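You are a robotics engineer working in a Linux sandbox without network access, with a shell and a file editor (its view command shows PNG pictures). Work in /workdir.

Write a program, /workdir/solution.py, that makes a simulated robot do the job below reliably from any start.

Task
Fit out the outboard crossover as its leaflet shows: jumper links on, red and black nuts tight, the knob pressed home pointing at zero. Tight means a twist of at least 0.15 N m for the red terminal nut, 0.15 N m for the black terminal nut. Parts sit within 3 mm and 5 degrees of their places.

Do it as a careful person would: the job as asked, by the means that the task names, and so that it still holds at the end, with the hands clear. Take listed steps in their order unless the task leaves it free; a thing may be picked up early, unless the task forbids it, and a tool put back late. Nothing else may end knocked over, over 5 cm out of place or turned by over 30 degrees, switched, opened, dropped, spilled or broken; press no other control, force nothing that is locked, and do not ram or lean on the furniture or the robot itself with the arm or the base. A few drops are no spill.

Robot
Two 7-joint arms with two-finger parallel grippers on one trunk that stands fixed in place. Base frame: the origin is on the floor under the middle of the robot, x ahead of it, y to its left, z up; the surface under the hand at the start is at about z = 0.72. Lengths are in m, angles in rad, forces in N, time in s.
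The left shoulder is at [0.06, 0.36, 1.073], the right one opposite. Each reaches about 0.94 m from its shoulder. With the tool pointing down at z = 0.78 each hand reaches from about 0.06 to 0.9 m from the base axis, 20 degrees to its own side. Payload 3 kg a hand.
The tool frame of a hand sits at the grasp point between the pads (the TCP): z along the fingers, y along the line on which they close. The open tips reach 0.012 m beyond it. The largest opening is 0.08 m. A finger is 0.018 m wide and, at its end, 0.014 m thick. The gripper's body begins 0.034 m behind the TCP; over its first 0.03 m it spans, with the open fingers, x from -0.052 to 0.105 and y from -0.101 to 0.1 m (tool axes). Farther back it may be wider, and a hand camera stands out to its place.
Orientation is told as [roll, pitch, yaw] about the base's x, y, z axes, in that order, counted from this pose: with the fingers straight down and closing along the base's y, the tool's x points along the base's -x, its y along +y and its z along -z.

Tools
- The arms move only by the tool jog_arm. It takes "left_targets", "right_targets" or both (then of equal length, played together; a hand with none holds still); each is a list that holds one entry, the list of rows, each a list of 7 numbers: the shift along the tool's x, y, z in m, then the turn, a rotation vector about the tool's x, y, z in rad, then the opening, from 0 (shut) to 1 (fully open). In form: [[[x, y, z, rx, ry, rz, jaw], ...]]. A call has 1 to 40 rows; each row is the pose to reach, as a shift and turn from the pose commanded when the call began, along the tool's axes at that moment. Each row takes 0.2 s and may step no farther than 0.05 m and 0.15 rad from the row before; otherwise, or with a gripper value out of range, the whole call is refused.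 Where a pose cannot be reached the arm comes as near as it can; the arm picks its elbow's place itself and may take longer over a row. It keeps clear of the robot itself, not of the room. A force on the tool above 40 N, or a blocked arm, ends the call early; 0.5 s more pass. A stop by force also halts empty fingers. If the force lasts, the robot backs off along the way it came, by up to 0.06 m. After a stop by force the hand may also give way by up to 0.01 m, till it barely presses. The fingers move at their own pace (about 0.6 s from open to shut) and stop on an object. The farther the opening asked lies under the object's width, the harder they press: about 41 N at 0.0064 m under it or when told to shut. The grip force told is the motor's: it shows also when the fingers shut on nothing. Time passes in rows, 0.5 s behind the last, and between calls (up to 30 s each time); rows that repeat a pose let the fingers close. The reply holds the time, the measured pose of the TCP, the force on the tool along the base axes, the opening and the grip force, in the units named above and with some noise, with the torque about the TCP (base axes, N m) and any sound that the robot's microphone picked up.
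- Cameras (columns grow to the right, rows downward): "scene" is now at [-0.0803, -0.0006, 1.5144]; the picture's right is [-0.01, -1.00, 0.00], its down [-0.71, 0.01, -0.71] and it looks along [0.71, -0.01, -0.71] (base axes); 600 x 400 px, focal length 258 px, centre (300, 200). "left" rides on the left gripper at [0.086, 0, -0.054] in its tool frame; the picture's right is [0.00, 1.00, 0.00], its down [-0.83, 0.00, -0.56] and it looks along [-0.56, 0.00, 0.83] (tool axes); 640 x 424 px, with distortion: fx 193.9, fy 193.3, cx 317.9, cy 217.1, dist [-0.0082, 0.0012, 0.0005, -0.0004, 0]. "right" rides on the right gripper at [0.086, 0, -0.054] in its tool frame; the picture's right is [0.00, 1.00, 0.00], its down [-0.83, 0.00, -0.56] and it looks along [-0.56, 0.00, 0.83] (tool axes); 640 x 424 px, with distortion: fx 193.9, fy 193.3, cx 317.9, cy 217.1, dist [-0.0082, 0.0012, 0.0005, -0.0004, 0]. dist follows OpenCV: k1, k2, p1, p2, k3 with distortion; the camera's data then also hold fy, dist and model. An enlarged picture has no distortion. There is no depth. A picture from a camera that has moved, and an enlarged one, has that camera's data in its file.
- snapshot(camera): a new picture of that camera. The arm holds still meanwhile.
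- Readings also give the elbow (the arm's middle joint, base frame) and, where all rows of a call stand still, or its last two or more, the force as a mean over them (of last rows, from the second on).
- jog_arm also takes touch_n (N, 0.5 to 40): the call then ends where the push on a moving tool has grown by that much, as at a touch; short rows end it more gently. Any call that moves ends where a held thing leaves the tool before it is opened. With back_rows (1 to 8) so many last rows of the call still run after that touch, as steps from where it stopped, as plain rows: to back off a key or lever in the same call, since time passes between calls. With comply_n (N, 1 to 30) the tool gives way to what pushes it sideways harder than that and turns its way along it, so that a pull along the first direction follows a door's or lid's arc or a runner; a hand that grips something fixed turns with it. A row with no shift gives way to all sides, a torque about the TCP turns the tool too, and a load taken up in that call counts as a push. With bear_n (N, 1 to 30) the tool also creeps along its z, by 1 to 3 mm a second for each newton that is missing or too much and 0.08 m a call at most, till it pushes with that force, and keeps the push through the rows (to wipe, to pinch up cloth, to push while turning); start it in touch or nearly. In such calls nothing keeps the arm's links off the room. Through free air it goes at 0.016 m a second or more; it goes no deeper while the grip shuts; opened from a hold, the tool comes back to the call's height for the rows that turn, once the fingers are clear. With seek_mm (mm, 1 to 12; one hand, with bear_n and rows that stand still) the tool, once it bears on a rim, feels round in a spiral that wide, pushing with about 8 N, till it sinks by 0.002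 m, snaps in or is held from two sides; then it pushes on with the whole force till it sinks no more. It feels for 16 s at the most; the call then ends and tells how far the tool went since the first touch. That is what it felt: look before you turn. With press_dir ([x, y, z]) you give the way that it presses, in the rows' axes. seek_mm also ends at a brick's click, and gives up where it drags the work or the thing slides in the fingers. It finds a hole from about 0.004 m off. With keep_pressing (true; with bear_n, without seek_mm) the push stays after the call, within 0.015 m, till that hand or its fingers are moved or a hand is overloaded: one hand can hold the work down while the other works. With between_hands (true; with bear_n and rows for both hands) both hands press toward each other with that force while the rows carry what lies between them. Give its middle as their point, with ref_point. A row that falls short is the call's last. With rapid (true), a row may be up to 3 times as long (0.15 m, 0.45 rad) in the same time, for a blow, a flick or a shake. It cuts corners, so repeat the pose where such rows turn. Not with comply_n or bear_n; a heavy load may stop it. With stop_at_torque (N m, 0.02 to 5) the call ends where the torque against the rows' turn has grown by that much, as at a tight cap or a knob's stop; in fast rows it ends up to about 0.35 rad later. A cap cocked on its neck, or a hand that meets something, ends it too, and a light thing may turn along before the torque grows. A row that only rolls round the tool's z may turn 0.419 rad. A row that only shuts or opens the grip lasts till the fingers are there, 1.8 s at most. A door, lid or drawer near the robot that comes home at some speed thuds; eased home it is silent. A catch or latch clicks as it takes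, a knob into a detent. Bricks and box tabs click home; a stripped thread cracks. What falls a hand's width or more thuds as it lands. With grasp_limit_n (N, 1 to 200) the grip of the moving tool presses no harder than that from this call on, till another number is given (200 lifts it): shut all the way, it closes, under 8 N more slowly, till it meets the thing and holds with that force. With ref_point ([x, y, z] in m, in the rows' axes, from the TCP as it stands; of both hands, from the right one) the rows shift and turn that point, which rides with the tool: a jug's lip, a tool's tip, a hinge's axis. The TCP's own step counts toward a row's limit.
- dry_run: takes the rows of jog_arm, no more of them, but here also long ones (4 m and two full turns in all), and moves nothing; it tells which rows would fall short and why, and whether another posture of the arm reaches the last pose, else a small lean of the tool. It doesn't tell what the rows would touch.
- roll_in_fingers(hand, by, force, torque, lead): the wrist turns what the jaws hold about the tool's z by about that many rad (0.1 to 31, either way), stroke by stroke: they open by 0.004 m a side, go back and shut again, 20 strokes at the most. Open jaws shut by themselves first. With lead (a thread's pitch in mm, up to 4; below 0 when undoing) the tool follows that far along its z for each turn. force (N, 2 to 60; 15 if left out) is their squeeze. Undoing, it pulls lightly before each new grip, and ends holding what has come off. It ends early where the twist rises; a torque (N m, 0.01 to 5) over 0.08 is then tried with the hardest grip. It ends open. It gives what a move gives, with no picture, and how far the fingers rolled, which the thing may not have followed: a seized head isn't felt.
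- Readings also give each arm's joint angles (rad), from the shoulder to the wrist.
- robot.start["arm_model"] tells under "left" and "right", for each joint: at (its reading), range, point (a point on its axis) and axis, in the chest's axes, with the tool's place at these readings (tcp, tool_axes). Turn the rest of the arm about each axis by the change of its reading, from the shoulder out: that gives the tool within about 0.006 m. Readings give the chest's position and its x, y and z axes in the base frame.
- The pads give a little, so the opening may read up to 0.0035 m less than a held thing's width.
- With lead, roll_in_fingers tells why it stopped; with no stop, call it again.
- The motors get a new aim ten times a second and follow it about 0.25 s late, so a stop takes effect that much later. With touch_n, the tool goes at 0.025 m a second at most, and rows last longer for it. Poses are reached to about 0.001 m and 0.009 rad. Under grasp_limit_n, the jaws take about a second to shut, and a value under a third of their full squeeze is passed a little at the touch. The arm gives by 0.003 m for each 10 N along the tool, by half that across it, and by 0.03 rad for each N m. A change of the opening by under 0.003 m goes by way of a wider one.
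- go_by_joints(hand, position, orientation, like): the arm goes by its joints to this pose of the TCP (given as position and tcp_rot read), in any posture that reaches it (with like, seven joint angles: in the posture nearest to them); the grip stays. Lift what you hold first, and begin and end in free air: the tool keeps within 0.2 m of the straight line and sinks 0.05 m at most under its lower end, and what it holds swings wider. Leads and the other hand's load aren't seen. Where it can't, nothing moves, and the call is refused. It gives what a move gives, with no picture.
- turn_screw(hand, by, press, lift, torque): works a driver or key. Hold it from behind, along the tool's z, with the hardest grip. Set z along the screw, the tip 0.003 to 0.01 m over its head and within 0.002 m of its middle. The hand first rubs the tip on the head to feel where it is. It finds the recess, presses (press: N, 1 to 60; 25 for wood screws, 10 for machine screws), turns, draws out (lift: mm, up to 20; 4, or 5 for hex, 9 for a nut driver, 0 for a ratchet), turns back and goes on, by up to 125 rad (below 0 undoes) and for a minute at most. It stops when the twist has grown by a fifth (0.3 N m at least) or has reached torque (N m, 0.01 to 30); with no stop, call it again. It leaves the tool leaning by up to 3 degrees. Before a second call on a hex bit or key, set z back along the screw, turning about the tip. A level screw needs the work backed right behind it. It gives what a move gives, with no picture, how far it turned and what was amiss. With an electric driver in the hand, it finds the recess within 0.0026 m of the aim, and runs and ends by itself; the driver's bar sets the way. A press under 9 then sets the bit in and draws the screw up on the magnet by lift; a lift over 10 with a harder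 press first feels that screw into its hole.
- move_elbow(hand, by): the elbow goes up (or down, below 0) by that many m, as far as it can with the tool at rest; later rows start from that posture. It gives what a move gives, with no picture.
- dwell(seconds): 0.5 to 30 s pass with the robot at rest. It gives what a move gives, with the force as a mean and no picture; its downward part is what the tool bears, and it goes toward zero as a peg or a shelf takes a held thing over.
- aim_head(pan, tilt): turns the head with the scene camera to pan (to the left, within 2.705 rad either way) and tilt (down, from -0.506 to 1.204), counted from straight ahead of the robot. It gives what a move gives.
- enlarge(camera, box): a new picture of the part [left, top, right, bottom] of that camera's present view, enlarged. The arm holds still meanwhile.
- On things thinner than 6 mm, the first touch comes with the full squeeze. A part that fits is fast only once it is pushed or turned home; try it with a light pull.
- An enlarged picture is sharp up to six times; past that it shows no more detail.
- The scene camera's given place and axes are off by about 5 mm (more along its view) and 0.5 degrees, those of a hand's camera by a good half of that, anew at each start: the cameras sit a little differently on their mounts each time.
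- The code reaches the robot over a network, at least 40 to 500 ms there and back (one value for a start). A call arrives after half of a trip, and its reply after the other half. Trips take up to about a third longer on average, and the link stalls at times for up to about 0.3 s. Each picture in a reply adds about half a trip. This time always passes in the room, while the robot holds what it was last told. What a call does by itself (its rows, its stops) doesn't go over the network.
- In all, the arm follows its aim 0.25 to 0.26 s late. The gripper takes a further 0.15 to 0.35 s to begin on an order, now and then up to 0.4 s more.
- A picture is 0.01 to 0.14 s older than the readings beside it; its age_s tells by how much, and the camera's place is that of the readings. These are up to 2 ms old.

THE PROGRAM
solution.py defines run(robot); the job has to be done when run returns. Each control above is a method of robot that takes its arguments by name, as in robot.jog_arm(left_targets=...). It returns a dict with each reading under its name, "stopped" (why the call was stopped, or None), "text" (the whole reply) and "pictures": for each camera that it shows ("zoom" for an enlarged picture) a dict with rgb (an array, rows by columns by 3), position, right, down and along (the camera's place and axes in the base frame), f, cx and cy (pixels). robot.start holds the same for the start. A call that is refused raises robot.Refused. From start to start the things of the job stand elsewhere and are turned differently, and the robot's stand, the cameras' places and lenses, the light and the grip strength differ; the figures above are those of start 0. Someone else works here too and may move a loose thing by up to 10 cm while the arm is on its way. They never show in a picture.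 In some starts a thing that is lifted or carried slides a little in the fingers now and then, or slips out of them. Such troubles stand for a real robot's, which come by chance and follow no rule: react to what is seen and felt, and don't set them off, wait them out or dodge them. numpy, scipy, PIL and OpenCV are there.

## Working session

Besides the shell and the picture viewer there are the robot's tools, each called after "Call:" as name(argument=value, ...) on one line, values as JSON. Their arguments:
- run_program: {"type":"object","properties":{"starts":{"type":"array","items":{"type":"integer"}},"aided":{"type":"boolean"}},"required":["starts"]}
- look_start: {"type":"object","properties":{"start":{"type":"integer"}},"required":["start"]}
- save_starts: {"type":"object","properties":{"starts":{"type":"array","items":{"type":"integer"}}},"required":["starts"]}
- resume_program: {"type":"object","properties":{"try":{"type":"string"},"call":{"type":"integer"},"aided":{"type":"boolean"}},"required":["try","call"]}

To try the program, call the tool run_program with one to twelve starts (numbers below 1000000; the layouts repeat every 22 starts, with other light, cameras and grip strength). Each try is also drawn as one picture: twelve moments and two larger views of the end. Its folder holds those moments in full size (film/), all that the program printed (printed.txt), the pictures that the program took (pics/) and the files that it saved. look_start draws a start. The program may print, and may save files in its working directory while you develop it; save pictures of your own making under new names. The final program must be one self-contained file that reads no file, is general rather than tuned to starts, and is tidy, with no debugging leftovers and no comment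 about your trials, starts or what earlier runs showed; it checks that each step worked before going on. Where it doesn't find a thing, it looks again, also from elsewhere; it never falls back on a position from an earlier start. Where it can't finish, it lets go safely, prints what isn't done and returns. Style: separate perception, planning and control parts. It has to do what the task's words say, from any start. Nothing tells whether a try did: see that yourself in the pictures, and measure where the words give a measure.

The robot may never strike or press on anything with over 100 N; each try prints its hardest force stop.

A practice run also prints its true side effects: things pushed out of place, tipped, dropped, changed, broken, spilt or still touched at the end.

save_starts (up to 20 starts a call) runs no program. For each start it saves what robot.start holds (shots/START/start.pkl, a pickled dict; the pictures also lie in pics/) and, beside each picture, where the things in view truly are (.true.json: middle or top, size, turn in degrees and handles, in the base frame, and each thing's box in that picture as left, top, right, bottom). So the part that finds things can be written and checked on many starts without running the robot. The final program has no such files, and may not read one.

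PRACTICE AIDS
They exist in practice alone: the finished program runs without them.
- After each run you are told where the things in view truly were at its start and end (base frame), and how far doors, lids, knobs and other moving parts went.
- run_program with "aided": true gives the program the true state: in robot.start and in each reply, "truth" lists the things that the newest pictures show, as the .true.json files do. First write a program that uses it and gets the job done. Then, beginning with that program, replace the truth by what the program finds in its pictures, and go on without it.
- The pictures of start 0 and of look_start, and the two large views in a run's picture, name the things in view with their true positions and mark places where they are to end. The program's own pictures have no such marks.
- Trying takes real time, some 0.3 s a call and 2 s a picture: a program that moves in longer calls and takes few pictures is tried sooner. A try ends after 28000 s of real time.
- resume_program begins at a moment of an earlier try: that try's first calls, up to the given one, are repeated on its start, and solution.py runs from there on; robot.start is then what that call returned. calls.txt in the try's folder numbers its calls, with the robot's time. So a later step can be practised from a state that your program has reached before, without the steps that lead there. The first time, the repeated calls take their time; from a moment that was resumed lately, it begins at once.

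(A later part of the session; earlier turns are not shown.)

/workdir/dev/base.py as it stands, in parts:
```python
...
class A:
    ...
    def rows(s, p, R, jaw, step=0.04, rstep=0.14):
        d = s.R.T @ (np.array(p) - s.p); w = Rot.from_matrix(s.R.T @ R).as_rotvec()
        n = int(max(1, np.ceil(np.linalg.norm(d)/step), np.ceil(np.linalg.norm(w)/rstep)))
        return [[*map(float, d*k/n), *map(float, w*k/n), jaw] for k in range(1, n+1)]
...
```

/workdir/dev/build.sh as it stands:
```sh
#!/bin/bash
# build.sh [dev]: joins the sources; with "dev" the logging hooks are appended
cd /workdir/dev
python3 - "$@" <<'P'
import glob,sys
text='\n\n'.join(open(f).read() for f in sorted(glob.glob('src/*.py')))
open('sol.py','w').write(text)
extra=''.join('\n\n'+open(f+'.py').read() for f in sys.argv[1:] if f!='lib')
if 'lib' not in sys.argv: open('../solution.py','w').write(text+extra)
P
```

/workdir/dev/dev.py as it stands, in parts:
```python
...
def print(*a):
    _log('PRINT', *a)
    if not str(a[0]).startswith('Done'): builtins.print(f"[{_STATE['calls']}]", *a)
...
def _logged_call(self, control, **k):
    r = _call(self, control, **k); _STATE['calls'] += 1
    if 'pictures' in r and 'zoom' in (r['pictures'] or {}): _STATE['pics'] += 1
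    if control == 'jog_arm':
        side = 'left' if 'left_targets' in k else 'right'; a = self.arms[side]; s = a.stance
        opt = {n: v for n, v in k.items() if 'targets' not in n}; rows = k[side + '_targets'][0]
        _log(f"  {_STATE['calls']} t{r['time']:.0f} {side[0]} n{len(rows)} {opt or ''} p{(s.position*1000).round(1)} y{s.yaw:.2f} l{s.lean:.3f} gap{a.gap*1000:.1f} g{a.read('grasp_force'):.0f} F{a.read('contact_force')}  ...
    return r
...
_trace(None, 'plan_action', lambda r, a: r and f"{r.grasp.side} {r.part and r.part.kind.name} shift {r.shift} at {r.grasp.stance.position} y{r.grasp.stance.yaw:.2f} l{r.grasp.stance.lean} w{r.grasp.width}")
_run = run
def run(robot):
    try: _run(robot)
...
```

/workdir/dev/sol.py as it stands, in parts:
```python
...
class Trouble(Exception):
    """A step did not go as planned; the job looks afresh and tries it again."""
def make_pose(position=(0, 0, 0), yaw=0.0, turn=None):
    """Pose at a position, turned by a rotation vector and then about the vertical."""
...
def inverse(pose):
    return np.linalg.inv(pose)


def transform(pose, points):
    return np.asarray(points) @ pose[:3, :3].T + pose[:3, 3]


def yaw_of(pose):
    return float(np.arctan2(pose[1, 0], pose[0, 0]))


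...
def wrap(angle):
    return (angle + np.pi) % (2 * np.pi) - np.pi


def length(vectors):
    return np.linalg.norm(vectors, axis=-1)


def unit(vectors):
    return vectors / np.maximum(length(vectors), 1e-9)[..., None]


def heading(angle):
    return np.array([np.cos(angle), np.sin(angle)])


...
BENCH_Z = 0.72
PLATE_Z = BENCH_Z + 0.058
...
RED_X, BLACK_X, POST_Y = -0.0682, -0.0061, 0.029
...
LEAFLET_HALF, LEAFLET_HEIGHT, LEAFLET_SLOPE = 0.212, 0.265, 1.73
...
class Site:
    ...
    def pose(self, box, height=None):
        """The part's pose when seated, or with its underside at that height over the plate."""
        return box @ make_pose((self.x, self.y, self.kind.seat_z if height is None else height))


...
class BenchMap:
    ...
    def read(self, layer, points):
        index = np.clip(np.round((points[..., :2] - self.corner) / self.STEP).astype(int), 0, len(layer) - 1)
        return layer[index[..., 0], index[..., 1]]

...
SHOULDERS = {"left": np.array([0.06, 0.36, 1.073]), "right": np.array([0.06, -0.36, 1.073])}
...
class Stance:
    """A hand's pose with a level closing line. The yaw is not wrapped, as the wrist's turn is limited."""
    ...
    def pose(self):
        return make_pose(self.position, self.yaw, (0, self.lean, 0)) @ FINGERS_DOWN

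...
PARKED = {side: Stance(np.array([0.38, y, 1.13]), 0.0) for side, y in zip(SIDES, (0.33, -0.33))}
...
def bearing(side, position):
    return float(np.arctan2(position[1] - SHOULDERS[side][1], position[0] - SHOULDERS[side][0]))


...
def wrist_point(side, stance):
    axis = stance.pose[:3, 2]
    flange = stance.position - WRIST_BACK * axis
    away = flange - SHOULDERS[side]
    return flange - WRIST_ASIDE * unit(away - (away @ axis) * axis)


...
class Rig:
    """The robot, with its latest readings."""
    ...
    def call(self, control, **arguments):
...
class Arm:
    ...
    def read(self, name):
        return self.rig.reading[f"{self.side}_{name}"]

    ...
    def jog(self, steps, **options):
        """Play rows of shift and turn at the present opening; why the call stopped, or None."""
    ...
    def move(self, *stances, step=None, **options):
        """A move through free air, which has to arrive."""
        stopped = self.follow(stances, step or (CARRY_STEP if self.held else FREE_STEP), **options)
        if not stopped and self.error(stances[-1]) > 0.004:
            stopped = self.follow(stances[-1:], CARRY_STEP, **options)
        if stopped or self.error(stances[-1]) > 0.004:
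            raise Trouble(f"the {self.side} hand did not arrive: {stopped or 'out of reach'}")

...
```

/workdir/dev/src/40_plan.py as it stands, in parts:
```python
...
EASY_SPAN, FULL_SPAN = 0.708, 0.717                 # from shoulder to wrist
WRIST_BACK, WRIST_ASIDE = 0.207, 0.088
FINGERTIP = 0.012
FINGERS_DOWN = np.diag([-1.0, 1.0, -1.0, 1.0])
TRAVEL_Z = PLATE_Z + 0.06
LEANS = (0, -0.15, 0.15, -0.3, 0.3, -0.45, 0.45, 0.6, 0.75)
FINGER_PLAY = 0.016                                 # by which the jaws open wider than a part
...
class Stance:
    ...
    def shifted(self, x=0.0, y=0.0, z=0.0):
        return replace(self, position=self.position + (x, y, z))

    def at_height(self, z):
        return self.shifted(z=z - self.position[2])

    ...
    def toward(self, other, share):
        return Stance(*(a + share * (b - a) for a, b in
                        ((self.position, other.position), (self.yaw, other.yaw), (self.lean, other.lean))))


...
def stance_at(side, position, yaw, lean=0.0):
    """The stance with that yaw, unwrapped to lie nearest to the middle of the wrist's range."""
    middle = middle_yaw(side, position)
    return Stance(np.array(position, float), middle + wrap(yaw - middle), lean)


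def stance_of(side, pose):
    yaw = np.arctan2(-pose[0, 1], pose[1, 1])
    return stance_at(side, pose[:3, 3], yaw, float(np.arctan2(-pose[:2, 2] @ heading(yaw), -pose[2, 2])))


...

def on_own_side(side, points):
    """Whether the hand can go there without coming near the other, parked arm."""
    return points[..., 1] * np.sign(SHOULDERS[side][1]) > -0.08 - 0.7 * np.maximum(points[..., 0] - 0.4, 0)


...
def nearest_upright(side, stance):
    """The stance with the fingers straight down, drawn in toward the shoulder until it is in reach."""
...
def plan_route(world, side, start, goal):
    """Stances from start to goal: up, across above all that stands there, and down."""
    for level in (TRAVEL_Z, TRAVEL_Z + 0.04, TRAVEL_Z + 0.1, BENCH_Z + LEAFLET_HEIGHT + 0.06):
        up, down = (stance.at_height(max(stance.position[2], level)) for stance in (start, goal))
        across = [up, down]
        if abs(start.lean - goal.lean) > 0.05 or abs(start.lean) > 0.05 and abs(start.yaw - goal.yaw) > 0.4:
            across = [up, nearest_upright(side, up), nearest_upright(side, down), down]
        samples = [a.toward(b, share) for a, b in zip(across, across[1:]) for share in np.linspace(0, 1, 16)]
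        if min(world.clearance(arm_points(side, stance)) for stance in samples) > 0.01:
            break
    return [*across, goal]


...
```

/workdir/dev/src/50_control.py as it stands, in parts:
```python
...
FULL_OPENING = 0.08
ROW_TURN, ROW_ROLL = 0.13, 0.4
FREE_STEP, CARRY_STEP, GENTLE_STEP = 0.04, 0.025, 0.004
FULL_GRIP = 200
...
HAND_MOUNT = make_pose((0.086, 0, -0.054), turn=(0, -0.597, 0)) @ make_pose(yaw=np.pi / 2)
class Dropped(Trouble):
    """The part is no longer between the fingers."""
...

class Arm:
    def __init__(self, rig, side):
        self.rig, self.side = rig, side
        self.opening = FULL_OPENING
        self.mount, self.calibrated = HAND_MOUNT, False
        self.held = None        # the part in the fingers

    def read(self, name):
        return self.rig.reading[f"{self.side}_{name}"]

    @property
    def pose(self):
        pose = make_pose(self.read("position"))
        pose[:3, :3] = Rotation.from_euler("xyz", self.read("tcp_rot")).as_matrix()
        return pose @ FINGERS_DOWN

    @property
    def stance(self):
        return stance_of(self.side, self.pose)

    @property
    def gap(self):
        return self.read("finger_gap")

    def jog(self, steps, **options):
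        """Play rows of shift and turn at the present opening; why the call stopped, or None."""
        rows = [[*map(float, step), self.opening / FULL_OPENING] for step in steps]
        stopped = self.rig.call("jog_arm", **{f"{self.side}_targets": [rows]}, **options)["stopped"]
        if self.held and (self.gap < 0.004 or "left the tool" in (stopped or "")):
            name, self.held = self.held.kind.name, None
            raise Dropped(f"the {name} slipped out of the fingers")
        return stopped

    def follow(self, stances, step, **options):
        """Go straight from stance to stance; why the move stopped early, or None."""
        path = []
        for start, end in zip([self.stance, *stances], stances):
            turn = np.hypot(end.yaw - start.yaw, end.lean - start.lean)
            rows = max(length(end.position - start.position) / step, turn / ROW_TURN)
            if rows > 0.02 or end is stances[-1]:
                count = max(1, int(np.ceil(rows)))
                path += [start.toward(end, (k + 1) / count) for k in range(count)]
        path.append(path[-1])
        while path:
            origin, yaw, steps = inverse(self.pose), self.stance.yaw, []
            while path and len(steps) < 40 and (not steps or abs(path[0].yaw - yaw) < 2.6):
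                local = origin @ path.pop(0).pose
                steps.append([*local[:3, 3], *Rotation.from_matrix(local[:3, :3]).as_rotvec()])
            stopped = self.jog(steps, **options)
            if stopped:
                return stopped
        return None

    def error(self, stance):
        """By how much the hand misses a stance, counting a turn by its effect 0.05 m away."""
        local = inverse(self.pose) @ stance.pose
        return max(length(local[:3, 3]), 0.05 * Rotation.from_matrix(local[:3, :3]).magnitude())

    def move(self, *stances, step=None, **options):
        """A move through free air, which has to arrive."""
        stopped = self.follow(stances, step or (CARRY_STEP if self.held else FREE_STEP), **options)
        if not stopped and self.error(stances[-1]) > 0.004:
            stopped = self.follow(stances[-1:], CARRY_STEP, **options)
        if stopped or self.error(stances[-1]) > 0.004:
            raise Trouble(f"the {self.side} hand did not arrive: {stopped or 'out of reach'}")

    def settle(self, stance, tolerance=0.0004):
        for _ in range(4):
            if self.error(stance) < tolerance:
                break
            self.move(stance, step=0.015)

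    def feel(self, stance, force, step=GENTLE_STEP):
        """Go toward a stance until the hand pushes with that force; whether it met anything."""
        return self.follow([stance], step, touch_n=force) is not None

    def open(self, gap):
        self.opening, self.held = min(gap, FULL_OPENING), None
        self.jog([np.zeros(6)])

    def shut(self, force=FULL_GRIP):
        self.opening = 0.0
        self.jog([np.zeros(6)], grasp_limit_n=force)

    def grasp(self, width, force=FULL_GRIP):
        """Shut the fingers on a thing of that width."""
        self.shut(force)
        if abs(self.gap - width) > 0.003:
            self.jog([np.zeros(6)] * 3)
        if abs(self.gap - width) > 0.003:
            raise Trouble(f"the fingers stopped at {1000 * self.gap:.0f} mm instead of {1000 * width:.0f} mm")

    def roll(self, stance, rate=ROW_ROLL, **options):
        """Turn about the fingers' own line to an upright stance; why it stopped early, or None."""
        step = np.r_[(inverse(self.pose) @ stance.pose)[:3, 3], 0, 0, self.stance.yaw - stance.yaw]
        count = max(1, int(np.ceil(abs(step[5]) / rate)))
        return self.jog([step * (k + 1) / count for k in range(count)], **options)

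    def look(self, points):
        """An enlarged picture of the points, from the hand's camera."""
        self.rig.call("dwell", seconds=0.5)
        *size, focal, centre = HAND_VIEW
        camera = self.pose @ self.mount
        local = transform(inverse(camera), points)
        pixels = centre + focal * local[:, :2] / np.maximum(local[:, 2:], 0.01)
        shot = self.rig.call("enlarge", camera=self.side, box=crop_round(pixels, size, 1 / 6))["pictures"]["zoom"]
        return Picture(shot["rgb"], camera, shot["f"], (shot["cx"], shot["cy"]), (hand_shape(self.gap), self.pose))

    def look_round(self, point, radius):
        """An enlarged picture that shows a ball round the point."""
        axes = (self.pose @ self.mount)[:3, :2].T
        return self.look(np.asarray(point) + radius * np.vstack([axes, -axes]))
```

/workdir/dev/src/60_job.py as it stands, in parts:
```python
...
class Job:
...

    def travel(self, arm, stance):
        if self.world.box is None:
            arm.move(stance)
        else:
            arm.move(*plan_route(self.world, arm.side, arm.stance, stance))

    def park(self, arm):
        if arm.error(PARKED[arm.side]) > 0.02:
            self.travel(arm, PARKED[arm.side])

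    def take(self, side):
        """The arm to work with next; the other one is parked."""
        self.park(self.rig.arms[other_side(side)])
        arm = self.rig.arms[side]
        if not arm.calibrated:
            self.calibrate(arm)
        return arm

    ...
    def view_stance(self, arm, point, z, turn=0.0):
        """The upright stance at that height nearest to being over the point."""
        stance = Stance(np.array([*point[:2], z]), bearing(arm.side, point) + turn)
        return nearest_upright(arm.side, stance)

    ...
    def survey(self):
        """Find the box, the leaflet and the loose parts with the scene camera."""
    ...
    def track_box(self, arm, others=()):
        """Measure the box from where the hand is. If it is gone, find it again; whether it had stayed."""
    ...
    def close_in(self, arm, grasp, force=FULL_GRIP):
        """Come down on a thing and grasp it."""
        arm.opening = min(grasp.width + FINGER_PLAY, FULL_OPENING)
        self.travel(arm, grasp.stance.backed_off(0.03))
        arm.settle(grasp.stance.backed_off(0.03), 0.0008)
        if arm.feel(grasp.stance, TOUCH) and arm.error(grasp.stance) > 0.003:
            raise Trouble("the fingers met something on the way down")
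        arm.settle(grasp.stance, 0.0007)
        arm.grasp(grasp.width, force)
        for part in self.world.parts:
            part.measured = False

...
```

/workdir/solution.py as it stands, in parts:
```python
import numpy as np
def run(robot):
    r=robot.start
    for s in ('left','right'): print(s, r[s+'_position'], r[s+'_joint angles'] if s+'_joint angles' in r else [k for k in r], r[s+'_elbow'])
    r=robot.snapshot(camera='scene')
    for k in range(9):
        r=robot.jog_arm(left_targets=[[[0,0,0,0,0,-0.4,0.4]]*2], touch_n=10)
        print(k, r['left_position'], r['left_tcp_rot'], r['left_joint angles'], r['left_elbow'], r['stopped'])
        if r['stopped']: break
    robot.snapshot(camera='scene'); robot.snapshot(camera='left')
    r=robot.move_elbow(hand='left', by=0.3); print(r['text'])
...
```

```bash
cd /workdir/dev; cat > exp1.py <<'E'
np.set_printoptions(precision=3, suppress=True, linewidth=200)
def run(robot):
    rig=Rig(robot); L=rig.arms['left']; R=rig.arms['right']
    def st(a,tag=''):
        s=a.stance; w=wrist_point(a.side,s); sh=SHOULDERS[a.side]; ax=unit(w-sh); e=np.array(a.read('elbow'))-sh; e-=e@ax*ax
        up=unit(np.array([0,0,1.])-ax[2]*ax); sw=np.arctan2(np.cross(up,e)@ax, up@e)
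        print(tag, f"t{rig.reading['time']:.1f}", (s.position*1000).round(1), round(s.yaw,2), np.array(a.read('joint angles')), 'swivel %.2f'%sw)
    def like(side,s):
        w=wrist_point(side,s)-SHOULDERS[side]; d=length(w); a,b=0.3266,0.3928; sg=-1 if side=='left' else 1
        q4=np.pi+0.467-np.arccos((a*a+b*b-d*d)/(2*a*b)); q2=np.arccos(w[2]/d)-np.arccos((a*a+d*d-b*b)/(2*a*d))-0.2553
        br=bearing(side,s.position)
        return [float(v) for v in (sg*br,q2,0,q4,0,np.pi-q2-q4,-sg*(s.yaw-br))]
    def go(a,s):
        try: r=rig.call('go_by_joints',hand=a.side,position=[float(v) for v in s.position],orientation=[0.,0.,float(wrap(s.yaw))],like=like(a.side,s)); st(a,'go  '+str(r['stopped'])); print('   like',np.array(like(a.side,s))); return r
        except Trouble as t: print(t)
    go(R,PARKED['right']); r=go(L,PARKED['left']); print(r['text'][-300:])
    A=Stance(np.array([0.7,0.0,0.9]),-2.0); B=Stance(np.array([0.42,0.2,0.85]),1.2); C=Stance(np.array([0.45,0.0,0.85]),-3.8)
    for s in (A,B,C,PARKED['left'],C,B,PARKED['left']): L.move(s); st(L,'jog ')
    for s in (PARKED['left'],A,B,C,PARKED['left'],C): go(L,s)
    go(L,Stance(np.array([0.7,0.1,0.88]),-0.5))
    aim=Stance(np.array([0.7,0.1,0.88]),-0.5).pose; rng=np.random.default_rng(0)
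    print('after go', (L.pose[:3,3]-aim[:3,3])*1000)
    for k in range(24):
        d=rng.normal(size=3)*(0.001 if k%2 else 0.01); n=1+k%3; t=0.0 if k<16 else (0.39 if k%2 else -0.39)
        if t: n=6; rows=[np.r_[d*(j+1)/n,0,0,t*(j+1)] for j in range(n)]
        else: rows=[np.r_[d,0,0,0]]*n
        L.jog(rows); aim=aim@make_pose(rows[-1][:3],turn=rows[-1][3:]); e1=(L.pose[:3,3]-aim[:3,3])*1000
        rig.call('dwell',seconds=0.5); print(k,n,e1.round(1),((L.pose[:3,3]-aim[:3,3])*1000).round(1), Rotation.from_matrix((inverse(aim)@L.pose)[:3,:3]).as_rotvec())
    r=rig.call('jog_arm',left_targets=[[[-0.03*k,0,0,0,0,0,1] for k in range(1,12)]]); print(r['text'][-400:]); st(L)
    r=rig.call('jog_arm',left_targets=[[[0.03,0,0,0,0,0,1]]*2]); st(L)
E
./build.sh exp1
```

```text
(no output)
```

Call:
run_program(starts=[2])

```text
start 2: the program crashed; ended at 115 s after 54 calls; force stops 0; side effects: none; picture: runs/016_start2/film.png
truly, at the start (base frame, m): outboard crossover middle [0.707, 0.041, 0.759], turned 179.0 degrees; jumper link middle [0.622, 0.189, 0.728], turned -120.0 degrees; jumper link middle [0.767, 0.272, 0.728], turned -8.0 degrees; red terminal nut middle [0.699, -0.095, 0.73], turned -14.0 degrees; red terminal nut middle [0.778, -0.216, 0.73], turned -83.0 degrees; black terminal nut middle [0.83, -0.161, 0.73], turned 173.0 degrees; black terminal nut middle [0.63, -0.236, 0.73], turned -67.0 degrees; treble knob middle [0.698, 0.299, 0.729], turned 12.0 degrees; grille peg middle [0.63, -0.407, 0.755], turned -90.0 degrees; grille peg middle [0.63, -0.449, 0.755], turned -90.0 degrees; grille peg middle [0.63, -0.491, 0.755], turned -90.0 degrees; peg block middle [0.63, -0.47, 0.73], turned -90.0 degrees; grille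 peg middle [0.63, -0.533, 0.755], turned -90.0 degrees
truly, at the end (base frame, m): outboard crossover middle [0.707, 0.041, 0.759], turned 179.0 degrees; jumper link middle [0.622, 0.189, 0.728], turned -120.0 degrees; jumper link middle [0.767, 0.272, 0.728], turned -8.0 degrees; red terminal nut middle [0.699, -0.095, 0.73], turned -14.0 degrees; red terminal nut middle [0.778, -0.216, 0.73], turned -83.0 degrees; black terminal nut middle [0.83, -0.161, 0.73], turned 173.0 degrees; black terminal nut middle [0.63, -0.236, 0.73], turned -67.0 degrees; treble knob middle [0.698, 0.299, 0.729], turned 12.0 degrees; leaflet middle [1.017, 0.035, 0.853], turned -84.0 degrees
 0.745  0.32   0.     2.293  0.     0.529 -3.055]
go  None t81.8 [700.   99.6 879.4] -0.49 [ 0.389  0.656 -0.005  1.621  0.005  0.869 -0.113] swivel 0.00
   like [ 0.386  0.652  0.     1.626  0.     0.863 -0.114]
after go [ 0.  -0.4 -0.6]
0 1 [-0.1  0.4  0.1] [-0.1  0.6 -0.1] [ 0.002  0.003 -0.002]
1 2 [ 0.4 -0.2 -0.6] [ 0.4 -0.2 -0.5] [ 0.002  0.003 -0.002]
2 3 [ 0.2 -0.4 -0.9] [ 0.2 -0.5 -1. ] [ 0.002  0.003 -0.002]
3 1 [-0.3 -0.3 -0. ] [-0.3 -0.2 -0.1] [ 0.002  0.003 -0.002]
4 2 [-0.3  0.5  0.3] [-0.3  0.5  0.5] [ 0.002  0.003 -0.002]
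5 3 [ 0.2  0.4 -0.1] [ 0.3  0.4 -0. ] [ 0.002  0.003 -0.002]
6 1 [ 0.6 -0.6  0.4] [ 0.5 -0.3  0.1] [ 0.002  0.004 -0.003]
7 2 [0.6 0.1 0.6] [0.6 0.1 0.4] [ 0.002  0.004 -0.003]
8 3 [ 0.5 -0.1  0.2] [ 0.5 -0.2  0.1] [ 0.002  0.004 -0.003]
9 1 [-0.3 -0.3  0.2] [-0.3 -0.2  0.2] [ 0.002  0.004 -0.003]
10 2 [-0.2 -0.4  0.1] [-0.2 -0.3  0.2] [ 0.002  0.004 -0.003]
11 3 [ 0.2  0.2 -0.7] [ 0.2  0.1 -0.6] [ 0.002  0.004 -0.003]
12 1 [-0.   0.2  0.4] [-0.   0.4  0. ] [ 0.002  0.004 -0.003]
13 2 [ 0.3 -0.5  0.1] [ 0.3 -0.3 -0. ] [ 0.002  0.004 -0.003]
14 3 [ 0.3 -0.5  0. ] [ 0.3 -0.5 -0.1] [ 0.002  0.004 -0.003]
15 1 [ 0.3 -0.6 -0.2] [ 0.2  0.5 -0. ] [ 0.002  0.004 -0.003]
Traceback (most recent call last):
  File "solution.py", line 1101, in call
    reply = getattr(self.robot, control)(**arguments)
Refused: row 1 steps farther than a row can; nothing moved

The above exception was the direct cause of the following exception:

Traceback (most recent call last):
  File "solution.py", line 1710, in run
    L.jog(rows); aim=aim@make_pose(rows[-1][:3],turn=rows[-1][3:]); e1=(L.pose[:3,3]-aim[:3,3])*1000
    ~~~~~^^^^^^
  File "solution.py", line 1152, in jog
    stopped = self.rig.call("jog_arm", **{f"{self.side}_targets": [rows]}, **options)["stopped"]
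              ~~~~~~~~~~~~~^^^^^^^^^^^^^^^^^^^^^^^^^^^^^^^^^^^^^^^^^^^^^^^^^^^^^^^^^^
  File "solution.py", line 1103, in call
    raise Trouble(f"{control} was refused: {refusal}") from refusal
<run_path>.Trouble: jog_arm was refused: row 1 steps farther than a row can; nothing moved
```

```bash
cd /workdir; head -40 runs/016_start2/printed.txt | cut -c1-220
```

```text
go  None t1.5 [ 379.5 -330.5 1129.8] 0.0 [ 0.086 -0.766  0.005  2.602  0.003  1.302  0.086] swivel -0.02
   like [ 0.093 -0.763  0.     2.6    0.     1.305  0.093]
go  None t3.7 [ 380.1  330.3 1130.1] -0.0 [ 0.077 -0.766  0.012  2.602  0.01   1.302  0.082] swivel 0.01
   like [ 0.093 -0.763  0.     2.6    0.     1.305  0.093]
0]
right_finger_gap: 0.08
right_grasp_force: 0.0
right_joint angles: [0.086, -0.763, 0.007, 2.601, 0.003, 1.304, 0.087]
right_elbow: [-0.0984, -0.3728, 1.3569]
chest position: [0.0001, 0.0001, 1.073]
chest axes: [[1.0, 0.0001, 0.0], [-0.0001, 1.0, 0.0], [0.0, 0.0, 1.0]]
head pan, tilt: [0.038, 0.78]
jog  t7.8 [698.9   1.1 898. ] -2.0 [ 0.374  0.773  0.187  1.377 -0.155  1.011 -1.408] swivel -0.16
jog  t14.2 [419.7 199.2 850. ] 1.2 [ 0.737  0.031 -0.309  2.747  0.038  0.365  1.59 ] swivel 0.01
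jog  t23.4 [449.8  -0.4 851. ] -3.8 [ 0.389  0.339  0.34   2.29  -0.223  0.538 -2.892] swivel -0.13
jog  t30.7 [ 381.2  330.6 1129.9] -0.0 [-0.223 -0.787  0.253  2.595  0.185  1.321 -0.094] swivel 0.22
jog  t38.1 [450.5   0.4 849.6] -3.79 [ 0.414  0.339  0.316  2.29  -0.199  0.534 -2.911] swivel -0.13
jog  t47.3 [420.1 200.8 849.7] 1.2 [ 0.7    0.031 -0.278  2.749  0.028  0.36   1.593] swivel 0.01
jog  t50.1 [ 380.9  330.  1130.9] -0.0 [ 0.744 -0.878 -0.503  2.573 -0.384  1.4    0.476] swivel -0.52
go  None t51.9 [ 380.2  330.  1130. ] -0.0 [ 0.089 -0.764  0.003  2.601  0.     1.302  0.089] swivel 0.01
   like [ 0.093 -0.763  0.     2.6    0.     1.305  0.093]
go  None t55.2 [700.1   0.1 900.3] -2.0 [ 0.503  0.763  0.012  1.377 -0.009  1.    -1.487] swivel -0.01
   like [ 0.512  0.764  0.     1.375  0.     1.003 -1.488]
go  None t60.1 [420.5 200.1 850.4] 1.2 [ 0.471  0.03  -0.052  2.747  0.     0.365  1.616] swivel 0.00
   like [0.418 0.03  0.    2.747 0.    0.364 1.618]
go  None t67.1 [449.9   0.  849.8] -3.8 [ 0.693  0.321  0.051  2.292 -0.04   0.529 -3.021] swivel -0.02
   like [ 0.745  0.32   0.     2.293  0.     0.529 -3.055]
go  None t72.1 [ 379.8  330.1 1129.9] 0.0 [ 0.086 -0.764  0.005  2.602  0.005  1.304  0.091] swivel 0.01
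   like [ 0.093 -0.763  0.     2.6    0.     1.305  0.093]
go  None t77.1 [449.5  -0.1 849.4] -3.8 [ 0.688  0.321  0.056  2.292 -0.04   0.531 -3.026] swivel -0.03
   like [ 0.745  0.32   0.     2.293  0.     0.529 -3.055]
go  None t81.8 [700.   99.6 879.4] -0.49 [ 0.389  0.656 -0.005  1.621  0.005  0.869 -0.113] swivel 0.00
   like [ 0.386  0.652  0.     1.626  0.     0.863 -0.114]
after go [ 0.  -0.4 -0.6]
0 1 [-0.1  0.4  0.1] [-0.1  0.6 -0.1] [ 0.002  0.003 -0.002]
1 2 [ 0.4 -0.2 -0.6] [ 0.4 -0.2 -0.5] [ 0.002  0.003 -0.002]
2 3 [ 0.2 -0.4 -0.9] [ 0.2 -0.5 -1. ] [ 0.002  0.003 -0.002]
3 1 [-0.3 -0.3 -0. ] [-0.3 -0.2 -0.1] [ 0.002  0.003 -0.002]
4 2 [-0.3  0.5  0.3] [-0.3  0.5  0.5] [ 0.002  0.003 -0.002]
5 3 [ 0.2  0.4 -0.1] [ 0.3  0.4 -0. ] [ 0.002  0.003 -0.002]
```

```bash
cd /workdir; for r in 013_start10 013_start14 014_start{0,2,3,4,5,6,7,8,9,11,12}; do echo -n "$r: "; grep -E "stop_at_torque': 0.28|^> screw_on" runs/$r/log.txt | sed -E "s/^> screw.*/|/; s/.* g([0-9]+) F.* T(\S+) *(stopped in row ([0-9]+))?.*/g\1:r\4:T\2/" | tr '\n' ' '; echo; done; grep -h "0.28" runs/014_start11/log.txt | head -2; grep -h "stop_at_torque': 0.1}.*stopped" runs/014_start11/log.txt | head -1;  for r in 014_start{0,2,3,4,5,6,7,8,9,11,12}; do echo -n "$r: "; grep -E "stop_at_torque|^> screw_on" runs/$r/log.txt | sed -E "s/^> screw.*/|/; s/.*0.28.*/T/; s/.*stopped in row ([0-9]+).*/\1/; s/^  .*/./" | tr -d '\n'; echo; done
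```

```text
013_start10: | g29:r9:T0.0 | g29:r14:T-0.07 | g29:r18:T-0.13 | g29:r23:T-0.19 
013_start14: | g39:r9:T-0.06 | g38:r14:T-0.05 | g39:r20:T-0.11 | g40:r13:T-0.08 
014_start0: | g41:r16:T-0.07 | g42:r14:T-0.1 | g41:r14:T-0.13 | g41:r8:T-0.06 
014_start2: | g29:r14:T-0.08 | g29:r10:T-0.12 | g29:r14:T-0.07 | g29:r7:T0.06 
014_start3: | g31:r12:T-0.16 | g31:r21:T-0.02 | g31:r20:T-0.07 | g31:r11:T-0.09 
014_start4: | g38:r21:T-0.08 | g38:r14:T-0.08 | g38:r8:T0.0 | g38:r6:T-0.17 
014_start5: | g27:r16:T-0.08 | g28:r13:T-0.12 | g27:r22:T0.07 | g27:r17:T-0.09 
014_start6: | g44:r14:T-0.09 | g44:r7:T-0.12 | g44:r:T-0.03 g43:r:T-0.01 g44:r12:T-0.14 | g45:r8:T-0.22 
014_start7: | | g39:r6:T-0.2 | g40:r7:T-0.13 | | g39:r:T0.03 g40:r:T0.0 g39:r:T0.01 g39:r:T-0.01 g39:r9:T-0.08 | g39:r16:T-0.17 
014_start8: | g42:r17:T-0.03 | g42:r15:T-0.11 | g42:r9:T-0.17 | g42:r7:T-0.12 
014_start9: | g26:r8:T-0.05 | g26:r6:T-0.01 | g26:r6:T-0.06 | g26:r16:T-0.08 
014_start11: | g20:r:T0.04 g20:r11:T-0.1 | g20:r5:T-0.17 | g20:r9:T-0.01 | g20:r20:T-0.18 
014_start12: | g37:r10:T-0.18 | g37:r7:T0.03 | g37:r14:T-0.09 | g38:r12:T0.02 
  245 t391 r n35 {'stop_at_torque': 0.28} p[ 689.4 -207.5  805.4] y1.53 l0.000 gap22.8 g20 F[-0.3, -1.4, -1.6] T0.04  
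  255 t412 r n35 {'stop_at_torque': 0.28} p[ 689.  -207.8  806.4] y2.40 l0.003 gap22.7 g20 F[1.0, -0.9, 0.3] T-0.1 stopped in row 11 (right hand): the torque grew by the amount asked; the commanded pose is now the measured one 
  240 t377 r n14 {'stop_at_torque': 0.1} p[ 689.7 -207.6  812.7] y0.15 l-0.004 gap23.2 g12 F[-1.7, 1.1, -0.4] T0.03 stopped in row 11 (right hand): the torque grew by the amount asked; the commanded pose is now the measured one 
014_start0: |.......11T|.......9T|.......10T|.......11T
014_start2: |.......11T|.......11T|.......10T|.......11T
014_start3: |.......6T|.......11T|.......10T|.......10T
014_start4: |.......11T|.......11T|.......11T|.......12T
014_start5: |.......11T|.......11T|.......12T|.......10T
014_start6: |.......12T|........10T|.5T5T.....9T|........13T
014_start7: |.......|10T|.......10T|..|14T13T13T14T13T|.......11T
014_start8: |.......11T|.......11T|.......11T|.......10T
014_start9: |........7T|.......11T|.......10T|.......10T
014_start11: |......11T11T|.......10T|.......10T|.......11T
014_start12: |.......11T|.......12T|.......10T|.......10T
```

```bash
cd /workdir/dev; python3 - <<'P'
p='src/50_control.py'; s=open(p).read()
a=s.index("class Arm:"); b=s.index("    def look(self, points):")
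new='''class Arm:
    def __init__(self, rig, side):
        self.rig, self.side = rig, side
        self.aim = self.pose    # the pose last commanded, from which rows are counted
        self.opening = FULL_OPENING
        self.mount, self.calibrated = HAND_MOUNT, False
        self.held = None        # the part in the fingers

    def read(self, name):
        return self.rig.reading[f"{self.side}_{name}"]

    @property
    def pose(self):
        pose = make_pose(self.read("position"))
        pose[:3, :3] = Rotation.from_euler("xyz", self.read("tcp_rot")).as_matrix()
        return pose @ FINGERS_DOWN

    @property
    def stance(self):
        return stance_of(self.side, self.aim)

    @property
    def gap(self):
        return self.read("finger_gap")

    @property
    def elbow_strayed(self):
        return abs(self.read("joint angles")[2]) > 0.3

    def jog(self, poses, **options):
        """Go through the poses, one to a row, at the present opening; why the call stopped, or None."""
        rows, turn = [], np.zeros(3)
        for local in inverse(self.aim) @ np.array(poses):
            short = Rotation.from_matrix(local[:3, :3]).as_rotvec()
            turn = min((short, short - 2 * np.pi * unit(short)), key=lambda vector: length(vector - turn))
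            rows.append([*map(float, (*local[:3, 3], *turn)), self.opening / FULL_OPENING])
        stopped = self.rig.call("jog_arm", **{f"{self.side}_targets": [rows]}, **options)["stopped"]
        self.aim = self.pose if stopped or "bear_n" in options else poses[-1]
        if self.held and (self.gap < 0.001 or "left the tool" in (stopped or "")):
            name, self.held = self.held.kind.name, None
            raise Dropped(f"the {name} slipped out of the fingers")
        return stopped

    def follow(self, stances, step, turn=None, **options):
        """Go straight from stance to stance; why the move stopped early, or None."""
        path = []
        for start, end in zip([self.stance, *stances], stances):
            way, angle = length(end.position - start.position), np.hypot(end.yaw - start.yaw, end.lean - start.lean)
            only_rolls = bool(path) and start.lean == end.lean == 0 and way < 0.0005 * angle
            rows = max(way / step, angle / (turn or (ROW_ROLL if only_rolls else ROW_TURN)))
            count = max(1, int(np.ceil(rows)))
            if rows > 0.02 or not path:
                path += [start.toward(end, (k + 1) / count).pose for k in range(count)]
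        path.append(path[-1])
        for first in range(0, len(path), MOST_ROWS):
            stopped = self.jog(path[first:first + MOST_ROWS], **options)
            if stopped:
                return stopped
        return None

    def error(self, stance):
        """By how much the hand misses a stance, counting a turn by its effect 0.05 m away."""
        local = inverse(self.pose) @ stance.pose
        return max(length(local[:3, 3]), 0.05 * Rotation.from_matrix(local[:3, :3]).magnitude())

    def move(self, *stances, step=None, tolerance=0.003, **options):
        """A move through free air, which has to arrive."""
        goal = stances[-1]
        stopped = self.follow(stances, step or (CARRY_STEP if self.held else FREE_STEP), **options)
        for attempt in range(3):
            if stopped or self.error(goal) < tolerance:
                break
            if attempt:
                self.aim = self.pose
            stopped = self.follow([goal], CARRY_STEP, **options)
        if stopped or self.error(goal) > 0.004:
            self.aim = self.pose
            raise Trouble(f"the {self.side} hand did not arrive: {stopped or 'out of reach'}")

    def glide(self, stance):
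        """Go by the joints to an upright stance, ending with the elbow right above the arm's line."""
        try:
            stopped = self.rig.call("go_by_joints", hand=self.side, position=stance.position.tolist(),
                                    orientation=[0.0, 0.0, float(wrap(stance.yaw))],
                                    like=upright_joints(self.side, stance))["stopped"]
        except Trouble:
            return self.move(stance)
        self.aim = self.pose if stopped else stance.pose
        if stopped:
            raise Trouble(f"the {self.side} hand did not arrive: {stopped}")

    def feel(self, stance, force, step=GENTLE_STEP):
        """Go toward a stance until the hand pushes with that force; whether it met anything."""
        return self.follow([stance], step, touch_n=force) is not None

    def open(self, gap):
        self.opening, self.held = min(gap, FULL_OPENING), None
        self.jog([self.aim])

    def shut(self, force=FULL_GRIP):
        self.opening = 0.0
        self.jog([self.aim], grasp_limit_n=force)

    def grasp(self, width, force=FULL_GRIP, tolerance=0.003):
        """Shut the fingers on a thing of that width."""
        self.shut(force)
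        if abs(self.gap - width) > tolerance:
            self.jog([self.aim] * 3)
        if abs(self.gap - width) > tolerance or self.gap < 0.001:
            raise Trouble(f"the fingers stopped at {1000 * self.gap:.0f} mm instead of {1000 * width:.0f} mm")

'''
s=s[:a]+new+s[b:]
s=s.replace("ROW_TURN, ROW_ROLL = 0.13, 0.4\n","MOST_ROWS, ROW_TURN, ROW_ROLL = 40, 0.13, 0.4\n")
open(p,'w').write(s)
p='src/40_plan.py'; s=open(p).read()
s=s.replace('''def on_own_side(side, points):''','''def upright_joints(side, stance):
    """The joint angles for an upright stance with the whole arm in one vertical plane."""
    wrist = wrist_point(side, stance) - SHOULDERS[side]
    span, sign = length(wrist), np.sign(SHOULDERS[side][1])
    at_elbow = np.arccos(np.clip((UPPER_ARM ** 2 + FOREARM ** 2 - span ** 2) / (2 * UPPER_ARM * FOREARM), -1, 1))
    shoulder = np.arccos(wrist[2] / span) - np.arcsin(FOREARM * np.sin(at_elbow) / span) - UPPER_ARM_KINK
    elbow = np.pi - at_elbow + UPPER_ARM_KINK + FOREARM_KINK
    base = bearing(side, stance.position)
    angles = (-sign * base, shoulder, 0, elbow, 0, np.pi - shoulder - elbow, sign * (stance.yaw - base))
    return [float(angle) for angle in angles]


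def on_own_side(side, points):''')
s=s.replace("WRIST_BACK, WRIST_ASIDE = 0.207, 0.088\n","UPPER_ARM, FOREARM, UPPER_ARM_KINK, FOREARM_KINK = 0.3266, 0.3928, 0.2553, 0.2116\nWRIST_BACK, WRIST_ASIDE = 0.207, 0.088\n")
s=s.replace("TRAVEL_Z = PLATE_Z + 0.06\n","TRAVEL_Z, HIGH_Z = PLATE_Z + 0.06, BENCH_Z + LEAFLET_HEIGHT + 0.08\n")
s=s.replace("TRAVEL_Z + 0.1, BENCH_Z + LEAFLET_HEIGHT + 0.06)","TRAVEL_Z + 0.1, HIGH_Z)")
open(p,'w').write(s)
p='src/60_job.py'; s=open(p).read()
a=s.index("    def travel(self, arm, stance):"); b=s.index("    def take(self, side):")
s=s[:a]+'''    def travel(self, arm, stance):
        here = arm.stance
        if here.position[2] > HIGH_Z + 0.01:
            arm.glide(nearest_upright(arm.side, stance.at_height(max(stance.position[2], HIGH_Z))))
        elif arm.elbow_strayed and not arm.held and abs(here.lean) < 0.02 and here.position[2] > TRAVEL_Z - 0.002:
            arm.glide(here)
        if arm.error(stance) > 0.001:
            arm.move(*plan_route(self.world, arm.side, arm.stance, stance))

    def park(self, arm):
        if arm.error(PARKED[arm.side]) < 0.02:
            return
        if arm.stance.position[2] < HIGH_Z - 0.07:
            self.travel(arm, nearest_upright(arm.side, arm.stance.at_height(HIGH_Z)))
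        arm.glide(PARKED[arm.side])

'''+s[b:]
open(p,'w').write(s)
P
cat > exp1.py <<'E'
def run(robot):
    job=Job(robot); job.survey(); W=job.world
    arm=job.take('left')
    def meas():
        job.travel(arm, job.view_stance(arm, W.box[:3,3], PLATE_Z+0.1)); job.track_box(arm); job.track_box(arm); return W.box.copy()
    b0=meas()
    tests=[((BLACK_X,POST_Y),np.pi,0.05,0.0),((BLACK_X,-POST_Y),np.pi,0.05,-0.3),((RED_X,POST_Y),0.0,0.06,0.0),((BLACK_X,-POST_Y),-np.pi/2,0.05,0.0),((RED_X,-POST_Y),np.pi-0.3,0.05,0.0),((BLACK_X,POST_Y),0.5,0.05,0.0)]
    for post,ang,dist,lean in tests:
        d=np.r_[heading(ang),0]; P=transform(b0,(*post,0))
        yaw=ang+np.pi if abs(wrap(ang))>1.4 else ang
        s=stance_at('left',P-0.017*d+(0,0,0.023),yaw,lean)
        arm.opening=0.004
        job.travel(arm,s.shifted(z=0.03)); hit=arm.feel(s,5)
        g=s.shifted(*((dist+0.004)*d))
        st=arm.follow([s.shifted(*(0.02*d))],0.004); f1=arm.read('contact_force'),arm.gap
        st=arm.follow([g],0.006); f2=arm.read('contact_force'),arm.gap; e=(arm.pose[:3,3]-g.position)*1000
        if lean==0 and post==(BLACK_X,POST_Y): arm.look_round(P+dist*d+(0,0,0.015),0.03)
        arm.move(g.shifted(*(-0.008*d)), g.shifted(*(-0.008*d)).shifted(z=0.03),step=0.01)
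        W.box=make_pose(dist*d)@W.box; b1=meas()
        P1=transform(b1,(*post,0)); r=b0[:3,3]-P
        print(post,ang,dist,'hit',hit,st,f1,f2,'lag',e.round(1),'post moved',((P1-P)*1000).round(1),'along %.1f'%((P1-P)@d*1000),'turn %.1f'%np.degrees(wrap(yaw_of(b1)-yaw_of(b0))),'r along %.1f across %.1f'%(r@d*1000,np.cross(d,r)[2]*1000))
        b0=b1
E
sed -i 's/            arm.settle(/            arm.move(/' src/60_job.py; python3 - <<'P'
p='/workdir/dev/dev.py'; s=open(p).read()
s=s.replace("""    if control == 'jog_arm':
        side = 'left' if 'left_targets' in k else 'right'; a = self.arms[side]; s = a.stance
        opt = {n: v for n, v in k.items() if 'targets' not in n}; rows = k[side + '_targets'][0]
""","""    if control in ('jog_arm', 'go_by_joints'):
        side = k.get('hand') or ('left' if 'left_targets' in k else 'right'); a = self.arms[side]; s = stance_of(side, a.pose)
        opt = {n: v for n, v in k.items() if 'targets' not in n} if control == 'jog_arm' else 'GO'; rows = k.get(side + '_targets', [[]])[0]
""").replace("""l{s.lean:.3f} gap""","""l{s.lean:.2f} q{a.read('joint angles')[2]:.1f} gap""")
s=s.replace("_run = run\ndef run(robot):","_run = run\ndef run(robot):")
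open(p,'w').write(s)
P
./build.sh exp1 dev
```

```text
(no output)
```

Call:
run_program(starts=[2])

```text
start 2: the program ran to its end; ended at 152 s after 105 calls; force stops 0; side effects: none; picture: runs/017_start2/film.png
truly, at the start (base frame, m): outboard crossover middle [0.707, 0.041, 0.759], turned 179.0 degrees; jumper link middle [0.622, 0.189, 0.728], turned -120.0 degrees; jumper link middle [0.767, 0.272, 0.728], turned -8.0 degrees; red terminal nut middle [0.699, -0.095, 0.73], turned -14.0 degrees; red terminal nut middle [0.778, -0.216, 0.73], turned -83.0 degrees; black terminal nut middle [0.83, -0.161, 0.73], turned 173.0 degrees; black terminal nut middle [0.63, -0.236, 0.73], turned -67.0 degrees; treble knob middle [0.698, 0.299, 0.729], turned 12.0 degrees; grille peg middle [0.63, -0.407, 0.755], turned -90.0 degrees; grille peg middle [0.63, -0.449, 0.755], turned -90.0 degrees; grille peg middle [0.63, -0.491, 0.755], turned -90.0 degrees; peg block middle [0.63, -0.47, 0.73], turned -90.0 degrees; grille peg middle [0.63, -0.533, 0.755], turned -90.0 degrees
truly, at the end (base frame, m): outboard crossover middle [0.662, 0.029, 0.759], turned 177.0 degrees; jumper link middle [0.622, 0.189, 0.728], turned -120.0 degrees; jumper link middle [0.767, 0.272, 0.728], turned -8.0 degrees; red terminal nut middle [0.699, -0.095, 0.73], turned -14.0 degrees; red terminal nut middle [0.778, -0.216, 0.73], turned -83.0 degrees; black terminal nut middle [0.83, -0.161, 0.73], turned 173.0 degrees; black terminal nut middle [0.63, -0.236, 0.73], turned -67.0 degrees; treble knob middle [0.698, 0.299, 0.729], turned 12.0 degrees; leaflet middle [1.017, 0.035, 0.853], turned -84.0 degrees
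[38] (-0.0061, 0.029) 3.141592653589793 0.05 hit False None ([12.3, 2.8, 1.7], 0.0034) ([15.1, -1.5, 4.4], 0.0041) lag [7.5 0.9 4.2] post moved [-41.9  -6.6   0. ] along 41.9 turn -12.8 r along 5.7 across -29.1
[51] (-0.0061, -0.029) 3.141592653589793 0.05 hit False None ([14.2, 1.6, 4.1], 0.0047) ([-0.7, 0.7, -0.4], 0.004) lag [ 0.2  0.2 -0.4] post moved [-17.4   3.1   0. ] along 17.4 turn 4.3 r along 12.8 across 26.7
[64] (-0.0682, 0.029) 0.0 0.06 hit False stopped in row 6 (left hand): the held thing left the tool; the commanded pose is now the measured one ([-4.4, 0.1, 0.3], 0.0073) ([0.5, 0.2, 0.3], 0.0037) lag [-23.   -0.3   0.2] post moved [ 5.3 -0.8  0. ] along 5.3 turn 1.3 r along -62.6 across 39.7
[77] (-0.0061, -0.029) -1.5707963267948966 0.05 hit False None ([2.4, 10.6, 0.4], 0.0055) ([-0.3, 0.2, 0.4], 0.0039) lag [-0.7  0.4 -0.5] post moved [  1.2 -14.4   0. ] along 14.4 turn -3.1 r along 27.9 across -10.1
[90] (-0.0682, -0.029) 2.8415926535897933 0.05 hit False stopped in row 7 (left hand): the held thing left the tool; the commanded pose is now the measured one ([13.5, 0.8, 0.2], 0.0066) ([-0.4, 0.2, 0.5], 0.0038) lag [ 3.3 -2.9  1.4] post moved [-13.3   7.    0. ] along 14.7 turn 3.6 r along 64.8 across 36.0
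[105] (-0.0061, 0.029) 0.5 0.05 hit False stopped in row 7 (left hand): the held thing left the tool; the commanded pose is now the measured one ([-12.3, -6.4, 2.1], 0.0058) ([-0.2, -0.6, 0.1], 0.0042) lag [ 0.8  2.2 -0.7] post moved [16.1  5.4  0. ] along 16.7 turn 4.3 r along 12.2 across 27.0
```

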